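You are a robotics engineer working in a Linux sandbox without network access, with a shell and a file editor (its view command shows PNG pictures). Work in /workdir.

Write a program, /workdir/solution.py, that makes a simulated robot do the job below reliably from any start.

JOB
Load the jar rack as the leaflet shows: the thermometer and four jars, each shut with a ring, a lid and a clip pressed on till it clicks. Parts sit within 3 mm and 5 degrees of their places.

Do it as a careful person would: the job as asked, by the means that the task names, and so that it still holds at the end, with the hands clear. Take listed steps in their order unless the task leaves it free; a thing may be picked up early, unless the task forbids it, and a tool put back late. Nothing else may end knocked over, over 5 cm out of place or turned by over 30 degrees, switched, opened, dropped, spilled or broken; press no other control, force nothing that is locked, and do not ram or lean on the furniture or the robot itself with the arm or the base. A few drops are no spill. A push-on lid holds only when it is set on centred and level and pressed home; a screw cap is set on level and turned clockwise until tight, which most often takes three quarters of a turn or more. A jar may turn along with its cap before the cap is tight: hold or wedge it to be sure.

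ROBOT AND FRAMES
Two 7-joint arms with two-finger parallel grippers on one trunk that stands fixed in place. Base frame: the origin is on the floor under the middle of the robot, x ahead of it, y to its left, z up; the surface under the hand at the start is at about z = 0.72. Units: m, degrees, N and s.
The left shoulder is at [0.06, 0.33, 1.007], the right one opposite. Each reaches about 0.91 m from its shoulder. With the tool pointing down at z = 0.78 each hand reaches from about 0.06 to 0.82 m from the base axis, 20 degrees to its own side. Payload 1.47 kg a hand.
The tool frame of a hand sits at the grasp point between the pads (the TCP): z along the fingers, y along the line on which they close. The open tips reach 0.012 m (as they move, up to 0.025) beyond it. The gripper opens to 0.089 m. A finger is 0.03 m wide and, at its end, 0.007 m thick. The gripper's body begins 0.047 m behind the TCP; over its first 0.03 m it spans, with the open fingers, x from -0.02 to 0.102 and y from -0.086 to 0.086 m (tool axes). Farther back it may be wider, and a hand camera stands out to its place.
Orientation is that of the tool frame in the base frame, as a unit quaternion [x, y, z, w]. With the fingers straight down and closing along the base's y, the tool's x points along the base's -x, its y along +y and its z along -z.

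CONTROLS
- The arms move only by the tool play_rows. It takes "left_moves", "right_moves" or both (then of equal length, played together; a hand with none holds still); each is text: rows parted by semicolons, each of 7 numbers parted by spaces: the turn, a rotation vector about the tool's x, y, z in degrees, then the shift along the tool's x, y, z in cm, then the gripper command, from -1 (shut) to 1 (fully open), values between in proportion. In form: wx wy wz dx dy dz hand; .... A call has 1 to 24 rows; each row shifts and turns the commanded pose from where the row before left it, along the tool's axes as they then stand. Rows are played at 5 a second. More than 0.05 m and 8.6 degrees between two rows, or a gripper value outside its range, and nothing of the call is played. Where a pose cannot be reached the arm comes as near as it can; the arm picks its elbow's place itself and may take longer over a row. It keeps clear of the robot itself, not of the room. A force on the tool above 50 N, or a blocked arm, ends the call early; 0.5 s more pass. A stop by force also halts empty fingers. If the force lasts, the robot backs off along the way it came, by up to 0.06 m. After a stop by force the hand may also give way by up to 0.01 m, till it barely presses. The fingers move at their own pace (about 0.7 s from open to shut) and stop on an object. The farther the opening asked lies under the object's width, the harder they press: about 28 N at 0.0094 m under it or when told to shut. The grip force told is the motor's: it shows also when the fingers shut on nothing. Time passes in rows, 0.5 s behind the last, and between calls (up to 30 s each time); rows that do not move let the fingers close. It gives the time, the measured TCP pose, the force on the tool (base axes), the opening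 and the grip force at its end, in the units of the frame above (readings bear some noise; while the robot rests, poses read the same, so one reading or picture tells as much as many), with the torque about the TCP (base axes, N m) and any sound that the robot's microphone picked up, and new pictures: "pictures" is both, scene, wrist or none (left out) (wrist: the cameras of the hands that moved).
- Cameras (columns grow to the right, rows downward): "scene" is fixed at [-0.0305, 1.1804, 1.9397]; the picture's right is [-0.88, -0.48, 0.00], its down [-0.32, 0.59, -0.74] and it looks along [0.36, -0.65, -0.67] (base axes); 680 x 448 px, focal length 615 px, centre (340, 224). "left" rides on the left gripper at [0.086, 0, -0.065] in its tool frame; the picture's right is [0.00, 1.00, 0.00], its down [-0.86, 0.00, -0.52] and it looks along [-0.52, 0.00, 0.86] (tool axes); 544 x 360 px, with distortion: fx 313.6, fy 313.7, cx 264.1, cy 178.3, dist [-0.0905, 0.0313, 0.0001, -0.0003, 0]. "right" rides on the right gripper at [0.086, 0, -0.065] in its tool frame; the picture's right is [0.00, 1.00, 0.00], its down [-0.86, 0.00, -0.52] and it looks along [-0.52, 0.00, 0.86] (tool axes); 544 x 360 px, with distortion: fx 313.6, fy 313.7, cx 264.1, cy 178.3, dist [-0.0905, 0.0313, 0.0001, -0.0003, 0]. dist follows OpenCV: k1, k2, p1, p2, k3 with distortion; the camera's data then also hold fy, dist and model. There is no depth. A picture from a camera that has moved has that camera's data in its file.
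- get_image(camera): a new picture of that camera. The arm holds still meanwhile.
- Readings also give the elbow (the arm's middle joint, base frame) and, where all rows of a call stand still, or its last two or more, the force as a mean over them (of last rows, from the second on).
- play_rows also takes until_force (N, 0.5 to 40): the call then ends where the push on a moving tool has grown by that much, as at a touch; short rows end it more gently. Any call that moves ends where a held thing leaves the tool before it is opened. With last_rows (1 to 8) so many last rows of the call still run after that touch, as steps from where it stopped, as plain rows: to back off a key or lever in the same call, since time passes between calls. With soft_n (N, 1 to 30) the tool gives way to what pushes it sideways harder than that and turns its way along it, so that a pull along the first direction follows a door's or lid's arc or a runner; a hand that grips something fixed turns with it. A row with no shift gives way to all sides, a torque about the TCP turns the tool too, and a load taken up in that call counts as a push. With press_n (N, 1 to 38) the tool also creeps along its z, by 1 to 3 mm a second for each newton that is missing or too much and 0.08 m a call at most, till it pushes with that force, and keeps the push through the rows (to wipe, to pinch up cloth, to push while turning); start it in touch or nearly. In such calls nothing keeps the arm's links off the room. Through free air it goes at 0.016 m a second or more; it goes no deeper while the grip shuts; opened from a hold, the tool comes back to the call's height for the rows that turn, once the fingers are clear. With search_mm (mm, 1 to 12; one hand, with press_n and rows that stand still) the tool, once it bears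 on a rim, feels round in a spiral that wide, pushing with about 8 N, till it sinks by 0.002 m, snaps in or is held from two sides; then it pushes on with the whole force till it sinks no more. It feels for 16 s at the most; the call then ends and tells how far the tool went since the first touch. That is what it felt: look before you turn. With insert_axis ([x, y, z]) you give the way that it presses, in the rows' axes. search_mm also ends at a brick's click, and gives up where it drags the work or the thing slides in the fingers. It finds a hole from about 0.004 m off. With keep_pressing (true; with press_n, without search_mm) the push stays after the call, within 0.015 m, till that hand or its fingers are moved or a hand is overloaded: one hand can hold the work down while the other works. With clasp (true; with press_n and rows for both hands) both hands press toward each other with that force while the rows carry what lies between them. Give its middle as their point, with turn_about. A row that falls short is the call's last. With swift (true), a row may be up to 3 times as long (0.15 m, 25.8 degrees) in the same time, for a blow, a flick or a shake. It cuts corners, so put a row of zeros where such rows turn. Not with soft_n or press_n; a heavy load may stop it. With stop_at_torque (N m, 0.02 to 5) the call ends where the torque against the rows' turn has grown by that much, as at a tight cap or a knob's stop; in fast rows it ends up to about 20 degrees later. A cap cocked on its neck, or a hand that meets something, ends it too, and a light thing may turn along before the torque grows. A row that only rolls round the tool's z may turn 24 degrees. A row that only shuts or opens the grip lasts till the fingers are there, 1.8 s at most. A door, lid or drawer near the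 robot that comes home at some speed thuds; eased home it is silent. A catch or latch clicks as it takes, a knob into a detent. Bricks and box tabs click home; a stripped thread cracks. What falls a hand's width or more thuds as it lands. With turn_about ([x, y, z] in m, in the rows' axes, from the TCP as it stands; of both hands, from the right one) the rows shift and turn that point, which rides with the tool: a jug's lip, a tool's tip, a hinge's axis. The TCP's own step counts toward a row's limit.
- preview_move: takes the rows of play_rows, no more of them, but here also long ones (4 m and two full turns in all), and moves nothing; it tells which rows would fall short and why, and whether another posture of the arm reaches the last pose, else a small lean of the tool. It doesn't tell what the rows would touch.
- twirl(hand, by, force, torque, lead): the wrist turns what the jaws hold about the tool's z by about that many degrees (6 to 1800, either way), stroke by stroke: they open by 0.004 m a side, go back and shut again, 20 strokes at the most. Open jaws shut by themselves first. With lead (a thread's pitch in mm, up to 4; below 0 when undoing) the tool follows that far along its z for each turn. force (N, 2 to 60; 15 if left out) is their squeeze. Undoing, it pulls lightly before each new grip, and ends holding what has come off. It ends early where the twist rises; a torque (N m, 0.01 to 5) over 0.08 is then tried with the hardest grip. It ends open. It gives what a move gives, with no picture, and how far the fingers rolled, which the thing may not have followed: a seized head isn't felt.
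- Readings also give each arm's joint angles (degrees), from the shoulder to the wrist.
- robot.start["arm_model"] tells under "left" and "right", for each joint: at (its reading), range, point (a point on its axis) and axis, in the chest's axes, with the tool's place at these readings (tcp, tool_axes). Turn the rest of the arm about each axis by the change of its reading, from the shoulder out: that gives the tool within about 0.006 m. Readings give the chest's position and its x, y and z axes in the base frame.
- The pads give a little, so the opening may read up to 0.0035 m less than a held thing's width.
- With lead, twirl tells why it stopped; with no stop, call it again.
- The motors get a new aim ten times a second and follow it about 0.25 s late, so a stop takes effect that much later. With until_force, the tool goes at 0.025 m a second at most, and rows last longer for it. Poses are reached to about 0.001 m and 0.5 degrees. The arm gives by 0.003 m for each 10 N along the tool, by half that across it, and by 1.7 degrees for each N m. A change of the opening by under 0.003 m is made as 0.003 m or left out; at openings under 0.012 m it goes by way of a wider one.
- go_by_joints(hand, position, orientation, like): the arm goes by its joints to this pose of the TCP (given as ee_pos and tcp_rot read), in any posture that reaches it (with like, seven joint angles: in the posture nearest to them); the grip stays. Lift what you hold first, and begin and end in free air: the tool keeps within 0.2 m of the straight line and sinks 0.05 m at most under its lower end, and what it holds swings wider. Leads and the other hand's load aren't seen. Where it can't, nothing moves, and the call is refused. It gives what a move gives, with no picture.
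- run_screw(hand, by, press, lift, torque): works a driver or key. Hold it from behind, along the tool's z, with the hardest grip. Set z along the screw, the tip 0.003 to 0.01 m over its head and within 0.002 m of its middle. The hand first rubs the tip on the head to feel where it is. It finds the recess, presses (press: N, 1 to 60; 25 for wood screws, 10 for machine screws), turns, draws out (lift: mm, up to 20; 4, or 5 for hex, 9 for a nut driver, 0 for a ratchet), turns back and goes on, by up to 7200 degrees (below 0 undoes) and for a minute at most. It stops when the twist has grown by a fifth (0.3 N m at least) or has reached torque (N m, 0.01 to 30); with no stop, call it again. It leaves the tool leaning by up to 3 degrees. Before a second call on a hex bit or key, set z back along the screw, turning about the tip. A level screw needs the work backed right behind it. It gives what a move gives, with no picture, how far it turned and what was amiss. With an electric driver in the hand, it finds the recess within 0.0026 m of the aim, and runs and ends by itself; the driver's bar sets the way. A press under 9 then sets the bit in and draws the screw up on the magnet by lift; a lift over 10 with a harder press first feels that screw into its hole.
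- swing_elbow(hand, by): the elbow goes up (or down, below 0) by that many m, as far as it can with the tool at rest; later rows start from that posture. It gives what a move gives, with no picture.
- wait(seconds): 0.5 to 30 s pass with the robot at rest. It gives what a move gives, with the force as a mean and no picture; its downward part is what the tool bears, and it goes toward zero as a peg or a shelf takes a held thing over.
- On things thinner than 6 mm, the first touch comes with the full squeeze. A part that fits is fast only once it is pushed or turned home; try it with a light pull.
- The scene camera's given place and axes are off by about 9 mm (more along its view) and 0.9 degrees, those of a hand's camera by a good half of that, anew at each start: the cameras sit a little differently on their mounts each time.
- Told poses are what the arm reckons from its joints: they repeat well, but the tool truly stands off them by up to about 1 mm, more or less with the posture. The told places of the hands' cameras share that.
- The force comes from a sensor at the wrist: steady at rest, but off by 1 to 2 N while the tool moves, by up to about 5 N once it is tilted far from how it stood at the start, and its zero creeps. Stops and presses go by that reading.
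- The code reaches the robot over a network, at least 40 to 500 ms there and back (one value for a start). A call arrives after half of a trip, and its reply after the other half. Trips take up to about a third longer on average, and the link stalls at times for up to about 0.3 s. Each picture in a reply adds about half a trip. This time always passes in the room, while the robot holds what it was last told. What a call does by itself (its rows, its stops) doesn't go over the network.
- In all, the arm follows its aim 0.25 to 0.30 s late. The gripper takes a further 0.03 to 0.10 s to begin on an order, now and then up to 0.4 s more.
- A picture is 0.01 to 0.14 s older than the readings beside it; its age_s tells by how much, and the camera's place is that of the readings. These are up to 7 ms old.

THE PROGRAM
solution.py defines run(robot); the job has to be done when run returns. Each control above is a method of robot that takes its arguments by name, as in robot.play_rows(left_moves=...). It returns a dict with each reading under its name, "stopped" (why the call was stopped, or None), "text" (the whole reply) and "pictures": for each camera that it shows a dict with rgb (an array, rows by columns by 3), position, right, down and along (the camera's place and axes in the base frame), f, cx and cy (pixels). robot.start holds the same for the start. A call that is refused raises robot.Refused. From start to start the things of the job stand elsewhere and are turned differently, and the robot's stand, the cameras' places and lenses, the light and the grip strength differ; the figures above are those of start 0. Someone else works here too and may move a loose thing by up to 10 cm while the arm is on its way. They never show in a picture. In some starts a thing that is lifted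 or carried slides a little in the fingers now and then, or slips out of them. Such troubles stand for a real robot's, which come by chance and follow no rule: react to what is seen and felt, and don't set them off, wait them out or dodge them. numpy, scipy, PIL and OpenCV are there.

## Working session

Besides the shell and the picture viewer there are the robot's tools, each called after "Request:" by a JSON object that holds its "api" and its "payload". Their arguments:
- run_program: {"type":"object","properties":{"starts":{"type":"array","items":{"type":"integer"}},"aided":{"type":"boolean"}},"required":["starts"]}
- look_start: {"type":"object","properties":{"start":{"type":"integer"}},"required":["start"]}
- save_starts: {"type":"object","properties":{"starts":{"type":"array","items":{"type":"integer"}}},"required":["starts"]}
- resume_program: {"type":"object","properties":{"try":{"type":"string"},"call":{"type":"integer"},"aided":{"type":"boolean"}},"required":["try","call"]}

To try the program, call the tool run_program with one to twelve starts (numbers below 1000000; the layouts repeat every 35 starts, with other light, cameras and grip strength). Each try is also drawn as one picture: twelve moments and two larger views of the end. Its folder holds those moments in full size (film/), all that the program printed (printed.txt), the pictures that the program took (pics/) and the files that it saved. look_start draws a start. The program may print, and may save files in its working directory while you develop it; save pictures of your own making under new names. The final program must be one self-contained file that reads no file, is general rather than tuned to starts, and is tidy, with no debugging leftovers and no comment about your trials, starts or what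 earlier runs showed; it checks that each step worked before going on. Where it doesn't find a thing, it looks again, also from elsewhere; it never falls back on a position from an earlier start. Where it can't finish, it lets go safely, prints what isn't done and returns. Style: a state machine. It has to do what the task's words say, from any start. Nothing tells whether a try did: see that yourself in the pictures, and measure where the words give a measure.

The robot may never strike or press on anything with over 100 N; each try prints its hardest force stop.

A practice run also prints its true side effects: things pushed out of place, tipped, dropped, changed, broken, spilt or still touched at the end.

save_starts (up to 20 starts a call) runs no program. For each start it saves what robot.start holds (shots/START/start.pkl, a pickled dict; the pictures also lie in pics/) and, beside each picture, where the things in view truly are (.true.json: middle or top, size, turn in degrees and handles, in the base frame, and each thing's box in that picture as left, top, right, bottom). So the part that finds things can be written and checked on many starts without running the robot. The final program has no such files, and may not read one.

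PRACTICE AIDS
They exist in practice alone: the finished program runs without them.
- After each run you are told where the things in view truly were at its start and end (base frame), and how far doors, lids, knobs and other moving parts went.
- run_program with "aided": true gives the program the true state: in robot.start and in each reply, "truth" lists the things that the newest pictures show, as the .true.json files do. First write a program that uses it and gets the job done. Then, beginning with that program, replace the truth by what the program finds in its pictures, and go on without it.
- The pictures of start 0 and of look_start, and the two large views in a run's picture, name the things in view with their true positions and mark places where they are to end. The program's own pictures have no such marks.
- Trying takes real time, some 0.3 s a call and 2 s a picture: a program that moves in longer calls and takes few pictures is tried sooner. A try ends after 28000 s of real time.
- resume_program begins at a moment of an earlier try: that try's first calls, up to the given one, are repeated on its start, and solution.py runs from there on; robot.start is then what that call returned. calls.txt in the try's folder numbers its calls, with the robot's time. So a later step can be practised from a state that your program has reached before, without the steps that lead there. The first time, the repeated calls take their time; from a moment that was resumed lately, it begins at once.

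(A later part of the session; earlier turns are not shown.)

```bash
cd /workdir && cat src/g_job.py
```

```text
# ---------------------------------------------------------------- what is where

SEAT_HEIGHTS = {JAR: 0.049, RING: 0.0805, LID: 0.0897, CLIP: 0.0893, THERMOMETER: 0.078}
TUBE = len(CUPS)
JAR_TOP = BOARD + 0.08


class Bench:
    """What is known of the table: the furniture, the loose parts, and the stack of parts on each seat of the rack.

    Hints are where parts may be. One with a score was glimpsed there; one without is a place to search round.
    """

    def __init__(self):
        self.furniture, self.loose, self.hints = {}, [], []
        self.stacks = [[] for _ in range(TUBE + 1)]
        self.clutter, self.ends = TABLE + 0.28, np.array([-0.6, 0.6])

    @property
    def seated(self):
        return sum(self.stacks, [])

    @property
    def things(self):
        return [*self.furniture.values(), *self.loose, *self.seated]

    def others(self, thing):
        return [other for other in self.things if other is not thing]

    def ground(self, without=None):
        """The height map, with walls beyond the table's ends."""
        walls = 2.0 * ((Ground.YS < self.ends[0]) | (Ground.YS > self.ends[1]))
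        return Ground(self.clutter + walls, self.others(without) + [hint for hint in self.hints if hint.score])

    def airspace(self):
        """The ground for free moves: while jars are loose, one may have been put anywhere."""
        floor = JAR_TOP if self.furniture and self.due is JAR else TABLE
        return Ground(np.clip(self.ground().height, floor, TABLE + 0.28))

    def missing(self, kind):
        return kind.count - sum(thing.kind is kind for thing in self.things)

    def suspect(self, kind, place):
        self.hints.insert(0, Thing(kind, pose(np.eye(3), (*place[:2], BOARD))))

    def doubt(self, thing):
        """Asks for a close look at a thing's place, and then for a search round it."""
        self.suspect(thing.kind, thing.place)
        self.hints.insert(0, Thing(thing.kind, thing.frame, thing.kind.sure))

    def weed(self):
        """Drops the hints that known parts account for."""
        self.hints = [hint for hint in self.hints if self.missing(hint.kind) and not (
            hint.score and any(np.linalg.norm(hint.place - thing.place) < 0.02 for thing in self.loose))]

    def seat_frame(self, kind, seat):
        """Where a part belongs. The rack's x is kept on the side of its square that lies nearest to the base's y."""
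        rack, stack = self.furniture[RACK].frame, self.stacks[seat]
        middle = apply(rack, np.c_[np.r_[CUPS, [[0, 0]]] / 1000, np.zeros(TUBE + 1)])[seat]
        if stack:
            middle = stack[-1 if kind is CLIP else 0].place
        return pose(rack[:3, :3], (*middle[:2], TABLE + SEAT_HEIGHTS[kind]))

    def bearer(self, seat):
        """What the next part on a seat comes to lie on; None for no seat."""
        return None if seat is None else [self.furniture[RACK], *self.stacks[seat]][-1]

    def open_seats(self, kind):
        level, seats = (0, [TUBE]) if kind is THERMOMETER else (PARTS.index(kind), range(TUBE))
        return {seat: self.seat_frame(kind, seat) for seat in seats if len(self.stacks[seat]) == level}

    def seats_near(self, kind, place=None, reach=np.inf):
        return [frame for frame in self.open_seats(kind).values()
                if place is None or apart(place_of(frame), place) < reach]

    @property
    def due(self):
        """The kind of part whose turn it is."""
        return next((kind for kind in PARTS if self.open_seats(kind)), None)

    def adopt(self, thing, views):
        """Notes a part that was found: as seated if it lies on an open seat, or else as loose."""
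        for seat, frame in self.open_seats(thing.kind).items():
            if np.linalg.norm(thing.place - place_of(frame)) < 0.01:
                seated = lies_at(thing.kind, frame, views, self.things)
                if seated:
                    return self.stacks[seat].append(seated)
        return self.loose.append(thing)

    def move_rack(self, frame):
        rack = self.furniture[RACK]
        frame = nearest_turn(frame, 90, rack.frame[:3, 0])
        for thing in self.seated:
            thing.frame = frame @ np.linalg.inv(rack.frame) @ thing.frame
        rack.frame = frame


# ---------------------------------------------------------------- moving and looking

TOUCH = 4.0
SURVEY_SPOTS = (((0.52, 0.33, 1.21), (0.62, 0.28, TABLE), 0), ((0.76, 0.33, 1.20), (0.68, 0.28, TABLE), 0),
                ((0.66, 0.06, 1.20), (0.69, 0.08, TABLE), -15))


def nearest_turn(frame, step, heading):
    """The frame, turned about its z by the multiple of a step that brings its x nearest to a heading."""
    return max(frame @ pose(headings(step), 0 * Z), key=lambda option: option[:3, 0] @ heading)


def hovering(tool):
    return shifted(backed_off(tool), (HOVER - 0.02) * Z)


def eased(need):
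    """The least amounts along a way that meet each need and change gently."""
    steps = np.arange(len(need))
    return np.maximum(need - 0.02 * np.abs(steps - steps[:, None]), 0).max(1)[:, None]


class Body:
    """Both arms with their cameras. One works while the other is parked; the load is posed in the tool's frame."""

    def __init__(self, robot, bench):
        self.robot, self.bench = robot, bench
        self.arms = [Arm(robot, side) for side in ("left", "right")]
        self.lenses = {arm: Lens(robot.start["pictures"][arm.side]) for arm in self.arms}
        self.parked = set()
        self.load = None

    def play(self, arm, *goals, **options):
        """As Arm.play, but a stop is trouble, unless it is the touch that was asked for."""
        stopped = arm.play(goals, **options)
        if stopped and "left the tool" in stopped and self.load:
            self.lose_load(arm)
        if stopped and "until_force" not in options:
            arm.play(arm.trail, step=0.02)
            raise Trouble(f"a move was {stopped}")
        return bool(stopped)

    def lose_load(self, arm):
        kind, self.load = self.load.kind, None
        self.bench.suspect(kind, place_of(arm.measured))
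        raise Trouble(f"the {kind.name} slipped out of the fingers")

    def carried(self, tool):
        return [Thing(self.load.kind, tool @ self.load.frame)] if self.load else []

    def bulk(self, arm):
        """Points all over the hand and its load, with the room that they need in free moves."""
        points = [part[0] for part in hand_cloud(arm.gap, 0.0)]
        points += [apply(load.frame, load.kind.shape.skin) for load in self.carried(np.eye(4))]
        return np.concatenate(points), 0.02, 0.018

    def park(self, arm):
        if arm not in self.parked:
            self.reach(arm, arm.raised(-18 * DEG, 10 * DEG)[0])
            self.parked.add(arm)

    def travel(self, arm, goal):
        for other in self.arms:
            if other is not arm:
                self.park(other)
        self.parked.discard(arm)
        self.reach(arm, goal)

    def reach(self, arm, goal):
        """Takes the tool to a pose, in a good posture of the arm if the hand is free to seek one."""
        if self.load or not arm.wound_up:
            self.sweep(arm, goal)
        if arm.wound_up and not self.load:
            self.unwind(arm)
            self.sweep(arm, goal)

    def unwind(self, arm):
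        """With the upper arm about upright, the joints can turn back while the hand hardly moves."""
        q = arm.solve(arm.aim[None])[0][0]
        swing, roll = np.clip(q[0], -10 * DEG, 60 * DEG), np.clip(q[6], -2, 2)
        with suppress(Trouble):
            self.sweep(arm, arm.raised(swing, 2 * DEG, roll)[0])
        arm.jump(*arm.raised(swing, 10 * DEG, roll))

    def sweep(self, arm, goal):
        """Takes the tool to a pose, high enough over everything on the way and within the table's ends."""
        way, bulk = arm.route(goal), self.bulk(arm)
        for side, end in zip((-1, 1), self.bench.ends):
            out = np.max(side * apply(way, bulk[0])[..., 1], 1)
            way = shifted(way, -side * eased(out - max(side * end, out[0], out[-1])) * Y)
        lift = eased(-self.bench.airspace().clearance(way, [bulk])) * (len(way) > 2)
        self.play(arm, *shifted(way, lift * Z)[int(lift[0, 0] < 0.002):], goal, step=0.048, rest=1)
        droop = arm.forward(arm.solve(goal[None])[0])[1][0, 3, 2] - arm.read("elbow")[2]
        if droop > 0.03:
            arm.reading = self.robot.swing_elbow(hand=arm.side, by=float(droop))

    def regard(self, arm, tool, thing=None):
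        """A picture from over a pose; from a little aside, if the load or something else would hide the thing."""
        offsets = grid(around(0.06, 0.03), around(0.06, 0.03), [0])
        tools, cost = shifted(hovering(tool), offsets), np.linalg.norm(offsets, axis=1)
        if thing:
            ground, others = self.bench.ground(), self.bench.others(thing)
            shown = np.array([exposure(thing, Outlook(self.lenses[arm], place, arm.gap), others + self.carried(place))
                              for place in tools])
            fits = np.isfinite(ground.strain(arm, tools)[1]) & (ground.clearance(tools, [self.bulk(arm)]) > 0)
            cost = np.where(fits | (cost == 0), 2.5 * cost - np.minimum(shown / (shown.max() + 1), 0.75), np.inf)
        self.travel(arm, tools[np.argmin(cost)])
        return self.look(arm)

    def look(self, arm):
        picture = self.robot.get_image(camera=arm.side)["pictures"][arm.side]
        return View(picture, self.lenses[arm], float(arm.read("finger_gap")))

    def look_at(self, point, distance, count=2, arms=None):
        """Pictures of a point from well apart, by the arm that gets there most easily."""
        heading, bearing, rise = (grid(range(0, 360, 30), range(0, 360, 30), (48, 60, 72, 88)) * DEG).T
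        ways = np.c_[np.cos(rise) * np.cos(bearing), np.cos(rise) * np.sin(bearing), np.sin(rise)]
        tools = tool_for_view(point + distance * ways, point, heading)
        ground, airspace = self.bench.ground(), self.bench.airspace()
        sight = point + 0.01 * Z + np.arange(0.05, distance, 0.01)[:, None] * ways[:, None]
        cost = 0.1 * np.sum(ground.under(sight, 0.009) > sight[..., 2], 1) + np.abs(rise - 60 * DEG)
        cost += 1 + tools[:, 2, 2]
        cloud = [(part[0], 0.02, 0.015) for part in hand_cloud(FULL_GAP, 0.0)]
        cost[np.minimum(ground.clearance(tools, cloud), airspace.clearance(tools, cloud)) < 0] = np.inf
        options = {arm: ground.strain(arm, tools) for arm in arms or self.arms}
        arm = min(options, key=lambda arm: np.sort(cost + options[arm][1])[8] + 0.3 * (arm in self.parked))
        (q, strain), views = options[arm], []
        for _ in range(count):
            total = cost + strain + 0.4 * np.abs(q - arm.joints).max(1)
            if not np.isfinite(total.min()):
                break
            self.travel(arm, tools[np.argmin(total)])
            views.append(self.look(arm))
            cost = cost + 4 * ramp(ways @ ways[np.argmin(total)], np.cos(50 * DEG), 1)
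        return views

    def lower(self, arm, desired, view, beyond=0.0):
        """Goes down to a pose as seen in the view, and beyond it, till a touch.

        Returns whether there was a touch, and the height that is left over the pose.
        """
        goal = pose(arm.aim[:3, :3] @ view.tool[:3, :3].T @ desired[:3, :3], place_of(desired + arm.aim - view.tool))
        entry = backed_off(goal)
        self.play(arm, shifted(entry, (arm.aim[2, 3] - entry[2, 3]) * Z), rest=1)
        sag = arm.aim[2, 3] - arm.measured[2, 3]
        creep = [backed_off(goal, by) for by in spaced(-beyond, 0.006, 0.002)[::-1]]
        touched = self.play(arm, entry, *creep, step=0.01, until_force=TOUCH)
        return touched, arm.measured[2, 3] + sag - goal[2, 3]

    def rise(self, arm):
        self.play(arm, backed_off(arm.aim), hovering(arm.aim), step=0.015, rest=1)

    def open_round(self, arm, tool, width):
        """Opens the fingers round a thing as widely as is handy and as there is room for."""
        ground = self.bench.ground()
        slack = next((slack for slack in SLACKS if ground.room_to_grip(tool[None], width, slack)[0] > 0), SLACKS[-1])
        arm.play(gap=width + 2 * slack, rest=1)

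    def let_go(self, arm, width):
        self.load = None
        self.open_round(arm, arm.aim, width)
        self.rise(arm)
        arm.play(gap=FULL_GAP, rest=1)

    @staticmethod
    def pinch_lightly(arm, width):
        """Feels for the opening at which the pads just hold a rubber ring; a harder grip squeezes it out."""
        gap = width - 0.002
        for attempt in range(14):
            arm.play(gap=gap, rest=2)
            force = arm.read("grip_force")
            if 0.25 < force < 1.05:
                return
            arm.play(gap=gap + 0.006)
            gap += min((force - 0.6) / 3000, 0.0003 if attempt else 0.002) if force > 1 else -0.00015
        raise Trouble("no light grip on the ring")

    @staticmethod
    def press(arm):
        """Pushes down harder and harder till something clicks, and eases off again."""
        start, rest = arm.aim, arm.read("ft_force")
        for _ in range(9):
            if arm.clicks or np.linalg.norm(arm.read("ft_force") - rest) > 36:
                break
            if arm.play([shifted(arm.aim, -0.004 * Z)], step=0.002):
                break
        arm.play([shifted(start, (arm.measured[2, 3] - start[2, 3]) * Z)], step=0.005, rest=1)


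# ---------------------------------------------------------------- the state machine

class Job:
    """Each state is a method that returns the next one."""
    MOST_TROUBLES, MOST_MOVES, MOST_SURVEYS = 40, 70, 7

    def __init__(self, robot):
        self.bench = Bench()
        self.body = Body(robot, self.bench)
        self.move, self.failures, self.combed = None, [], set()
        self.troubles = self.streak = self.moves = self.surveys = 0

    def run(self):
        state = self.survey
        while state:
            try:
                state = state()
            except (Trouble, self.body.robot.Refused) as trouble:
                print(f"Trouble: {trouble}.")
                self.troubles, self.streak = self.troubles + 1, self.streak + 1
                state = self.recover if self.troubles < self.MOST_TROUBLES + 5 else None
        undone = [kind.name for kind in PARTS if sum(part.kind is kind for part in self.bench.seated) < kind.count]
        print(f"Not done: {', '.join(undone)}." if undone else "The rack is loaded.")

    def survey(self):
        """Looks over the whole table from high up, each time from a little elsewhere."""
        body, bench = self.body, self.bench
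        if self.surveys == self.MOST_SURVEYS:
            return self.finish
        aside = 0.03 * (self.surveys % 4) * np.array([-1, (-1) ** self.surveys, 0])
        self.surveys, self.streak = self.surveys + 1, 0
        views, close_ups = {arm: [] for arm in body.arms}, {}
        for arm, lens in body.lenses.items():
            mirror = np.array([1, arm.outward, 1])
            for eye, target, heading in SURVEY_SPOTS:
                body.travel(arm, tool_for_view(eye * mirror + aside, target * mirror, heading * arm.outward * DEG))
                views[arm].append(body.look(arm))
            if not bench.furniture:
                arm.play(gap=0.03, rest=2)
                close_ups[arm] = [views[arm][-1], body.look(arm)]
                arm.play(gap=FULL_GAP)
                learn_table(lens, views[arm])
                find_mount(lens, close_ups[arm])
        high, furniture = sum(views.values(), []), {}
        for kind in FURNITURE:
            near = bench.furniture and track(bench.furniture[kind], high, bench.things)
            furniture[kind] = near if near and near.score > kind.sure else find_furniture(kind, high, furniture.values())
        if any(thing.score < kind.sure for kind, thing in furniture.items()):
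            return self.survey
        if bench.furniture:
            bench.move_rack(furniture.pop(RACK).frame)
        else:
            furniture[RACK].frame = nearest_turn(furniture[RACK].frame, 90, Y)
        bench.furniture.update(furniture)
        bench.loose, bench.hints, bench.clutter = [], [], TABLE + 0.15
        bench.ends = table_ends(high) + (-0.02, 0.02)
        for arm in reversed(close_ups):
            around_rack = body.look_at(bench.furniture[RACK].place, 0.33, 3, [arm])
            calibrate(body.lenses[arm], close_ups[arm], views[arm] + around_rack,
                      [bench.furniture[kind] for kind in (RACK, JAR_BOARD, LID_BOARD)])
        return partial(self.sort_out, high)

    def sort_out(self, views):
        """Takes what is plain to see for known, and notes the rest for a closer look."""
        bench = self.bench
        for kind in filter(bench.missing, PARTS):
            planes = Planes(views, (0.62, bench.ends.mean()), (0.33, np.ptp(bench.ends) / 2 - 0.06))
            found = find_parts(kind, planes, bench.things, bench.seats_near(kind))
            for thing in found[:2 * kind.count + 1]:
                plain = kind.spins and tilt_of(thing.frame) < 0.01 and thing.score > 1.3 * kind.sure
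                if plain and bench.missing(kind) and apart(thing.place, bench.furniture[RACK].place) > 0.1:
                    bench.loose.append(thing)
                else:
                    bench.hints.append(thing)
        bench.weed()
        bench.clutter = find_clutter(views, bench.things + bench.hints)
        return self.choose

    def choose(self):
        """Picks the next part, its grip and where it goes; or else, where to look."""
        bench, kind = self.bench, self.bench.due
        bench.weed()
        if kind is None or self.troubles >= self.MOST_TROUBLES or self.moves >= self.MOST_MOVES:
            return self.finish
        if self.streak >= 4:
            return self.survey
        hint = next((hint for hint in bench.hints if hint.kind is kind), None)
        if hint:
            return partial(self.inspect, hint)
        things = [thing for thing in bench.loose if thing.kind is kind]
        self.move = things and plan_move(things, bench.open_seats(kind), self.body.arms, bench.ground, self.failures)
        if self.move:
            self.moves += 1
            return self.grasp
        if things and bench.hints:
            return partial(self.inspect, bench.hints[0])
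        return self.comb if bench.missing(kind) and (kind, self.surveys) not in self.combed else self.survey

    def comb(self):
        """Lays out a search from close by, starting at the board that the missing kind came on."""
        bench, kind = self.bench, self.bench.due
        self.combed.add((kind, self.surveys))
        home = bench.furniture[LID_BOARD if kind in (LID, CLIP) else JAR_BOARD].frame
        spots = apply(home, grid((-0.09, 0.09), (-0.13, 0.08), [0]))
        spots = np.r_[spots, grid((0.4, 0.6, 0.8), around(0.5, 0.25), [0])[:15 * (self.surveys > 1)]]
        for spot in sorted(spots, key=lambda spot: -apart(spot, apply(home, -0.1 * Y[None])[0])):
            bench.suspect(kind, spot)
        return self.choose

    def inspect(self, hint):
        """Takes a close look at a place where a part may be."""
        bench, kind = self.bench, hint.kind
        views = self.body.look_at(hint.place, 0.2 if hint.score else 0.27)
        bench.hints.remove(hint)
        reach = 0.03 if hint.score else 0.15
        seats = bench.seats_near(kind, hint.place, reach)
        found = views and find_parts(kind, Planes(views, hint.place, (reach, reach)), bench.things, seats)
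        if not hint.score:
            bench.hints[:0] = found[:bench.missing(kind) + 1]
        elif found:
            thing = refit(kind, found[0].frame, views, bench.things, tips=[0] if kind.spins else TIPS)
            if thing.score > kind.sure * (1 if kind.spins or self.combed else 1.3):
                bench.adopt(thing, views)
        return self.choose

    def grasp(self):
        """Looks at the part from just above, goes down round it and lifts it."""
        body, bench, move = self.body, self.bench, self.move
        arm, kind, width = move.arm, move.thing.kind, move.hold.width / 1000
        view = body.regard(arm, move.source @ move.grip, move.thing)
        bench.loose.remove(move.thing)
        bench.suspect(kind, move.thing.place)
        seen = track(Thing(kind, move.source), [view], bench.things)
        if seen.score < 0.7 * kind.sure or apart(seen.place, move.thing.place) > 0.006:
            self.failures.append(move.source @ move.grip)
            raise Trouble(f"the {kind.name} is not where it was")
        move.source = spun_like(seen, move.source)
        tool = move.source @ move.grip
        self.failures.append(tool)
        body.open_round(arm, tool, width)
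        tight = bench.ground().room_to_grip(tool[None], width, SLACKS[-1])[0] < 0.002
        touched, left = body.lower(arm, tool, view, beyond=0.005 * tight)
        if left > 0.003:
            raise Trouble(f"the fingers met something on their way down to the {kind.name}")
        if touched or tight:
            body.play(arm, backed_off(arm.aim, tip_depth(width) - tip_depth(arm.gap) + 0.0007 if touched else -left))
        if kind is RING:
            body.pinch_lightly(arm, width)
        else:
            arm.play(gap=max(width - 0.0095, 0), rest=2)
        if not -0.006 < arm.read("finger_gap") - width < 0.004:
            raise Trouble(f"the fingers did not close on the {kind.name}")
        body.load = Thing(kind, np.linalg.inv(move.grip))
        body.rise(arm)
        self.failures.pop()
        return self.carry

    def carry(self, tries=2):
        """Brings the part over its place, and measures both there till the way down is known."""
        body, move = self.body, self.move
        arm, kind = move.arm, move.thing.kind
        tool = tool_for_load(body.load, shifted(move.target, kind.drop * Z), move.target @ move.grip)
        for _ in range(4):
            view = body.regard(arm, tool, self.bench.bearer(move.seat))
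            load = body.load = measure_load(body.load, view)
            if arm.read("finger_gap") < move.hold.width / 1000 - 0.007 or kind is RING and load.score < 0.5 * kind.sure:
                body.lose_load(arm)
            if move.seat is not None:
                self.measure_seat(move.seat, view)
                seat = nearest_turn(self.bench.seat_frame(kind, move.seat), 180, move.target[:3, 0])
                move.target = spun_like(Thing(kind, seat), move.target)
            former, tool = tool, tool_for_load(load, shifted(move.target, kind.drop * Z), tool)
            if apart(place_of(tool), place_of(former)) < 0.005 and angle_between(tool, former) < 4 * DEG:
                return partial(self.put, tool, view, tries)
        raise Trouble(f"the {kind.name} keeps shifting in the fingers")

    def measure_seat(self, seat, view):
        bench, load = self.bench, self.body.load
        things = bench.things + self.body.carried(view.tool)
        seen = track(bench.furniture[RACK], [view], things)
        if seen.score > (0.8 if bench.stacks[seat] else 0.45) * RACK.sure:
            bench.move_rack(seen.frame)
        elif not bench.stacks[seat]:
            self.streak += 4
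            raise Trouble("the rack is not where it was")
        stack = bench.stacks[seat]
        for thing in stack[-2 if load.kind is LID else -1:]:
            seen = track(thing, [view], things, 0.003)
            if seen.score > 0.6 * thing.kind.sure and apart(seen.place, thing.place) < 0.005:
                thing.frame = seen.frame
            elif thing is stack[-1]:
                self.failures.append(self.move.target @ self.move.grip)
                bench.doubt(stack.pop())
                raise Trouble(f"the {thing.kind.name} is not to be seen on its seat")

    def put(self, tool, view, tries):
        """Sets the part down till it bears, presses a clip home, and lets go."""
        body, move = self.body, self.move
        arm, kind = move.arm, move.thing.kind
        arm.clicks, snaps = 0, kind is CLIP and move.seat is not None
        home = body.lower(arm, tool, view, beyond=0.0 if kind.drop else 0.007)[1] < (0.007 if snaps else 0.004)
        if home and snaps:
            body.press(arm)
        if not (arm.clicks if snaps else home):
            body.rise(arm)
            if tries > 1:
                return partial(self.carry, tries - 1)
            self.failures.append(tool)
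            raise Trouble(f"the {kind.name} did not go home")
        self.bench.hints.pop(0)
        self.bench.suspect(kind, place_of(move.target))
        body.let_go(arm, move.hold.width / 1000)
        return self.verify

    def verify(self):
        """Looks whether the part lies as it was set down."""
        bench, move = self.bench, self.move
        kind, release = move.thing.kind, shifted(move.arm.aim, place_of(move.arm.aim - hovering(move.arm.aim)))
        view = self.body.regard(move.arm, release, Thing(kind, move.target))
        thing = lies_at(kind, move.target, [view], bench.things, 0.01 if move.seat is None else 0.004)
        bench.hints.pop(0)
        if not thing and not (kind is CLIP and move.arm.clicks):
            bench.doubt(Thing(kind, move.target))
            raise Trouble(f"the {kind.name} does not lie as it should")
        (bench.loose if move.seat is None else bench.stacks[move.seat]).append(thing or Thing(kind, move.target))
        self.streak = 0
        return self.choose

    def recover(self):
        """Sets down what the hand holds where it came from, and gets clear."""
        body, move = self.body, self.move
        if body.load:
            tool = tool_for_load(body.load, move.source, move.source @ move.grip)
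            body.lower(move.arm, tool, body.regard(move.arm, tool), beyond=0.006)
        if move and move.arm.gap < FULL_GAP:
            body.let_go(move.arm, move.hold.width / 1000)
        return self.choose if self.bench.furniture else self.survey

    def finish(self):
        for arm in self.body.arms:
            self.body.park(arm)


def run(robot):
    Job(robot).run()
```

```bash
cd /workdir && cat src/a_base.py src/b_arm.py
```

```text
"""Loads the jar rack as its leaflet shows: jars, rings, lids, clips, thermometer.

The hand cameras find the parts by fitting edge models, a height map keeps the
hands clear of everything else, and a state machine takes one part at a time to
its seat and checks it there. Units are metres, radians and newtons.
"""
from contextlib import suppress
from dataclasses import dataclass
from functools import cache, cached_property, partial
from itertools import product

import cv2
import numpy as np
from scipy import ndimage
from scipy.linalg import block_diag
from scipy.spatial.transform import Rotation

X, Y, Z = np.eye(3)
DEG = np.pi / 180


def dot(a, b):
    return np.einsum("...i,...i", a, b)


def unit(v):
    return v / np.maximum(np.sqrt(dot(v, v)), 1e-12)[..., None]


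def ramp(value, off, on):
    return np.clip((value - off) / (on - off), 0, 1)


def turn(axis, angle):
    """Rotation matrices about an axis; the angle may be an array."""
    vectors = np.asarray(angle, float)[..., None] * axis
    return Rotation.from_rotvec(vectors.reshape(-1, 3)).as_matrix().reshape(vectors.shape + (3,))


def rotvec(rot):
    return Rotation.from_matrix(rot.reshape(-1, 3, 3)).as_rotvec().reshape(rot.shape[:-1])


def wrapped(angle):
    return (angle + np.pi) % (2 * np.pi) - np.pi


def spin_of(rot):
    """The part of a rotation that is about z."""
    return np.arctan2(rot[..., 1, 0] - rot[..., 0, 1], rot[..., 0, 0] + rot[..., 1, 1])


def aligning(a, b):
    """The least rotation that takes direction a to direction b."""
    axis = np.cross(a, b)
    return turn(unit(axis), np.arctan2(np.linalg.norm(axis), a @ b))


def pose(rot, pos):
    """Homogeneous transforms from (stacks of) rotations and positions."""
    rot, pos = np.asarray(rot, float), np.asarray(pos, float)
    out = np.zeros(np.broadcast_shapes(rot.shape[:-2], pos.shape[:-1]) + (4, 4))
    out[..., :3, :3], out[..., :3, 3], out[..., 3, 3] = rot, pos, 1
    return out


def apply(frame, points):
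    return points @ np.swapaxes(frame[..., :3, :3], -1, -2) + frame[..., None, :3, 3]


def shifted(frame, by):
    return pose(frame[..., :3, :3], place_of(frame) + by)


def place_of(frame):
    return frame[..., :3, 3]


def tilt_of(frame):
    return np.arccos(np.clip(frame[..., 2, 2], -1, 1))


def angle_between(a, b):
    return np.linalg.norm(rotvec(a[:3, :3].T @ b[:3, :3]))


def apart(a, b):
    """Horizontal distance between points."""
    return np.linalg.norm(np.asarray(a)[..., :2] - np.asarray(b)[..., :2], axis=-1)


def grid(*axes):
    return np.stack(np.meshgrid(*axes, indexing="ij"), -1).reshape(-1, len(axes))


def around(reach, step):
    count = round(reach / step)
    return np.arange(-count, count + 1) * step


def spaced(low, high, step):
    return np.linspace(low, high, 1 + int(np.ceil((high - low) / step)))


def motion(step):
    """Transforms from rows of a shift and a rotation vector."""
    return pose(turn(step[..., 3:], 1.0), step[..., :3])


class Trouble(Exception):
    """A step did not work out; the state machine looks again and goes on."""


# ---------------------------------------------------------------- the arms

FULL_GAP = 0.0889
CAMERA_MOUNT = pose(Rotation.from_matrix(np.array(
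    [[0, 1, 0], [-0.8552, 0, -0.5183], [-0.5183, 0, 0.8552]]).T).as_matrix(), [0.086, 0, -0.065])
WRIST = pose(np.eye(3), [0, 0, -0.25])
FINGERS_DOWN = np.diag([1.0, -1.0, -1.0])


def tip_depth(gap):
    """How far the finger tips reach beyond the TCP; they swing on 55 mm links."""
    return np.sqrt(0.055 ** 2 - (0.0355 - (FULL_GAP - gap) / 2) ** 2) - 0.030


class Arm:
    """One arm: its kinematics, and the pose and opening that it was last told."""

    def __init__(self, robot, side):
        self.robot, self.side, self.reading = robot, side, robot.start
        model = robot.start["arm_model"][side]
        origin, chest = np.array(robot.start["chest position"]), np.array(robot.start["chest axes"])
        self.at, self.limits = np.radians(model["at"]), np.radians(model["range"])
        self.points = origin + np.array(model["point"]) @ chest
        self.axes = unit(np.array(model["axis"]) @ chest)
        self.tool = pose(Rotation.from_matrix((np.array(model["tool_axes"]) @ chest).T).as_matrix(),
                         origin + np.array(model["tcp"]) @ chest)
        self.skews = np.cross(np.eye(3)[None], self.axes[:, None])
        self.shoulder = self.points[0]
        self.outward = np.sign(self.shoulder[1])
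        self.aim = self.measured
        self.gap, self.clicks, self.trail = FULL_GAP, 0, []

    def read(self, name):
        return np.array(self.reading[f"{self.side}_{name}"])

    @property
    def measured(self):
        return pose(Rotation.from_quat(self.read("tcp_rot")).as_matrix(), self.read("ee_pos"))

    @property
    def joints(self):
        return np.radians(self.read("joint angles"))

    @property
    def wound_up(self):
        """Whether rows have let the joints drift round against each other."""
        return abs(self.joints[2]) > 80 * DEG or np.abs(self.joints[:, None] - self.limits).min() < 8 * DEG

    def raised(self, swing, lean, roll=0.0):
        """The tool's pose and the joints with the hand high and pointing down, the upper arm at a small lean."""
        q = np.array([swing, lean, 0, 97 * DEG - lean, 0, 83 * DEG, roll])
        return self.forward(q[None])[0][0], q

    def forward(self, q):
        """Tool poses, joint places and joint axes for rows of joint angles."""
        change = q - self.at
        rot, shift = np.tile(np.eye(3), (len(q), 1, 1)), np.zeros((len(q), 3))
        points, axes = [], []
        for i, skew in enumerate(self.skews):
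            points.append(rot @ self.points[i] + shift)
            axes.append(rot @ self.axes[i])
            angle = change[:, i, None, None]
            rot = rot @ (np.eye(3) + np.sin(angle) * skew + (1 - np.cos(angle)) * (skew @ skew))
            shift = points[-1] - rot @ self.points[i]
        return pose(rot, shift) @ self.tool, np.stack(points, 1), np.stack(axes, 1)

    def solve(self, tools):
        """Elbow-up joint angles for tool poses, and how much each strains the arm (inf: no way)."""
        way = place_of(tools @ WRIST) - self.shoulder
        q = np.tile([0, 0.4, 0, 1.8, 0, 0.9, 0], (len(tools), 1))
        q[:, 0] = np.arctan2(way[:, 1], way[:, 0]) * self.axes[0, 2]
        now, _, axes = self.forward(q)
        q[:, 6] = spin_of(np.linalg.inv(now) @ tools) * np.sign(dot(axes[:, 6], now[:, :3, 2]))
        for pull in np.geomspace(0.05, 0.001, 18):
            now, points, axes = self.forward(q)
            error = np.c_[place_of(tools) - place_of(now),
                          0.3 * rotvec(tools[:, :3, :3] @ np.swapaxes(now[:, :3, :3], 1, 2))]
            slope = np.concatenate([np.cross(axes, place_of(now)[:, None] - points), 0.3 * axes], 2)
            rest = pull ** 2 * np.array([0, 0, 1, 0, 0.15, 0, 0])
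            normal = slope @ np.swapaxes(slope, 1, 2) + np.diag(rest + 2e-4)
            step = np.linalg.solve(normal, slope @ error[..., None] - (rest * q)[..., None])[..., 0]
            q += step * np.minimum(1, 0.5 / np.maximum(np.abs(step).max(1, keepdims=True), 1e-9))
            q[:, 3] = np.maximum(q[:, 3], 35 * DEG)
        q[:, 6] = wrapped(q[:, 6])
        room = np.minimum(q - self.limits[:, 0], self.limits[:, 1] - q).min(1)
        stretch = np.linalg.norm(points[:, 4] - self.shoulder, axis=1)
        strain = (np.clip((stretch - 0.60) / 0.03, 0, None) ** 2 + np.clip(1 - room / 0.6, 0, None) ** 2
                  + 0.5 * q[:, 2] ** 2 + 0.3 * q[:, 4] ** 2 + ramp(q[:, 5], 0.4, 0))
        good = (np.linalg.norm(error, axis=1) < 0.001) & (room > 12 * DEG) & (stretch < 0.640)
        return q, np.where(good, strain, np.inf)

    def route(self, goal):
        """Poses on the way to a goal. The wrist goes straight, and the tool turns about the vertical whichever
        way round the joints allow, so that what is upright at both ends stays upright between them."""
        turns = self.forward(np.linspace(self.joints, self.solve(goal[None])[0][0], 30))[0][:, :3, :3]
        swept = rotvec(turns[1:] @ np.swapaxes(turns[:-1], 1, 2))[:, 2].sum()
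        change = goal[:3, :3] @ self.aim[:3, :3].T
        spin = swept + wrapped(spin_of(change) - swept)
        lean = rotvec(turn(Z, -spin) @ change)
        count = max(np.hypot(spin, np.linalg.norm(lean)) / (7.5 * DEG), np.linalg.norm(place_of(goal - self.aim)) / 0.03)
        share = np.linspace(0, 1, int(count) + 2)
        wrists = np.linspace(place_of(self.aim @ WRIST), place_of(goal @ WRIST), len(share))
        return pose(turn(Z, share * spin) @ turn(lean, share) @ self.aim[:3, :3], wrists) @ np.linalg.inv(WRIST)

    def play(self, goals=(), gap=None, step=0.04, rest=0, **options):
        """Takes the tool through the poses in straight lines. Returns why it stopped, or None.

        After a stop, the trail holds the last poses on the way, latest first.
        """
        self.gap = self.gap if gap is None else gap
        grip = np.clip(2 * self.gap / FULL_GAP - 1, -1, 1)
        path = [self.aim]
        for goal in goals:
            first = path[-1]
            shift, twist = place_of(goal) - place_of(first), rotvec(first[:3, :3].T @ goal[:3, :3])
            count = int(np.ceil(max(np.linalg.norm(shift) / step, np.linalg.norm(twist) / (8 * DEG), 1e-6)))
            path += [pose(first[:3, :3] @ turn(twist, part), place_of(first) + part * shift)
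                     for part in np.arange(1, count + 1) / count]
        path += [path[-1]] * (rest if len(goals) else max(rest, 1))
        for first in range(0, len(path) - 1, 24):
            part = path[first:first + 25]
            rows = [np.linalg.inv(a) @ b for a, b in zip(part, part[1:])]
            text = ";".join(" ".join(f"{v:.4f}" for v in [*rotvec(row[:3, :3]) / DEG, *100 * place_of(row), grip])
                            for row in rows)
            self.reading = self.robot.play_rows(**{self.side + "_moves": text}, pictures="none", **options)
            self.clicks += "snap" in self.reading["text"]
            stopped = self.reading["stopped"] or ("out of reach" in self.reading["text"] and "out of reach")
            if stopped:
                self.aim = self.measured
                reached = first + np.argmin(np.linalg.norm((part - self.aim)[:, :3] * (0.2, 0.2, 0.2, 1), axis=(1, 2)))
                self.trail = path[:max(reached, 1)][::-1][:2]
                return stopped
            self.aim = part[-1]
        return None

    def jump(self, tool, like):
        """Goes to a pose by the joints, in the posture nearest to the given one."""
        try:
            self.reading = self.robot.go_by_joints(
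                hand=self.side, position=place_of(tool).tolist(), like=np.degrees(like).tolist(),
                orientation=Rotation.from_matrix(tool[:3, :3]).as_quat().tolist())
        except self.robot.Refused as refusal:
            raise Trouble(f"the {self.side} arm can't get there: {refusal}") from None
        self.aim = self.measured if self.reading["stopped"] else tool
        if self.reading["stopped"]:
            raise Trouble(f"the {self.side} arm was stopped: {self.reading['stopped']}")


def tool_for_view(eye, target, heading):
    """Tool poses that put the hand camera at eye, facing target, its picture's top toward heading."""
    along = unit(target - eye)
    right = turn(Z, heading) @ -Y
    right = unit(right - along * np.sum(right * along, -1, keepdims=True))
    return pose(np.stack([right, np.cross(along, right), along], -1), eye) @ np.linalg.inv(CAMERA_MOUNT)
```

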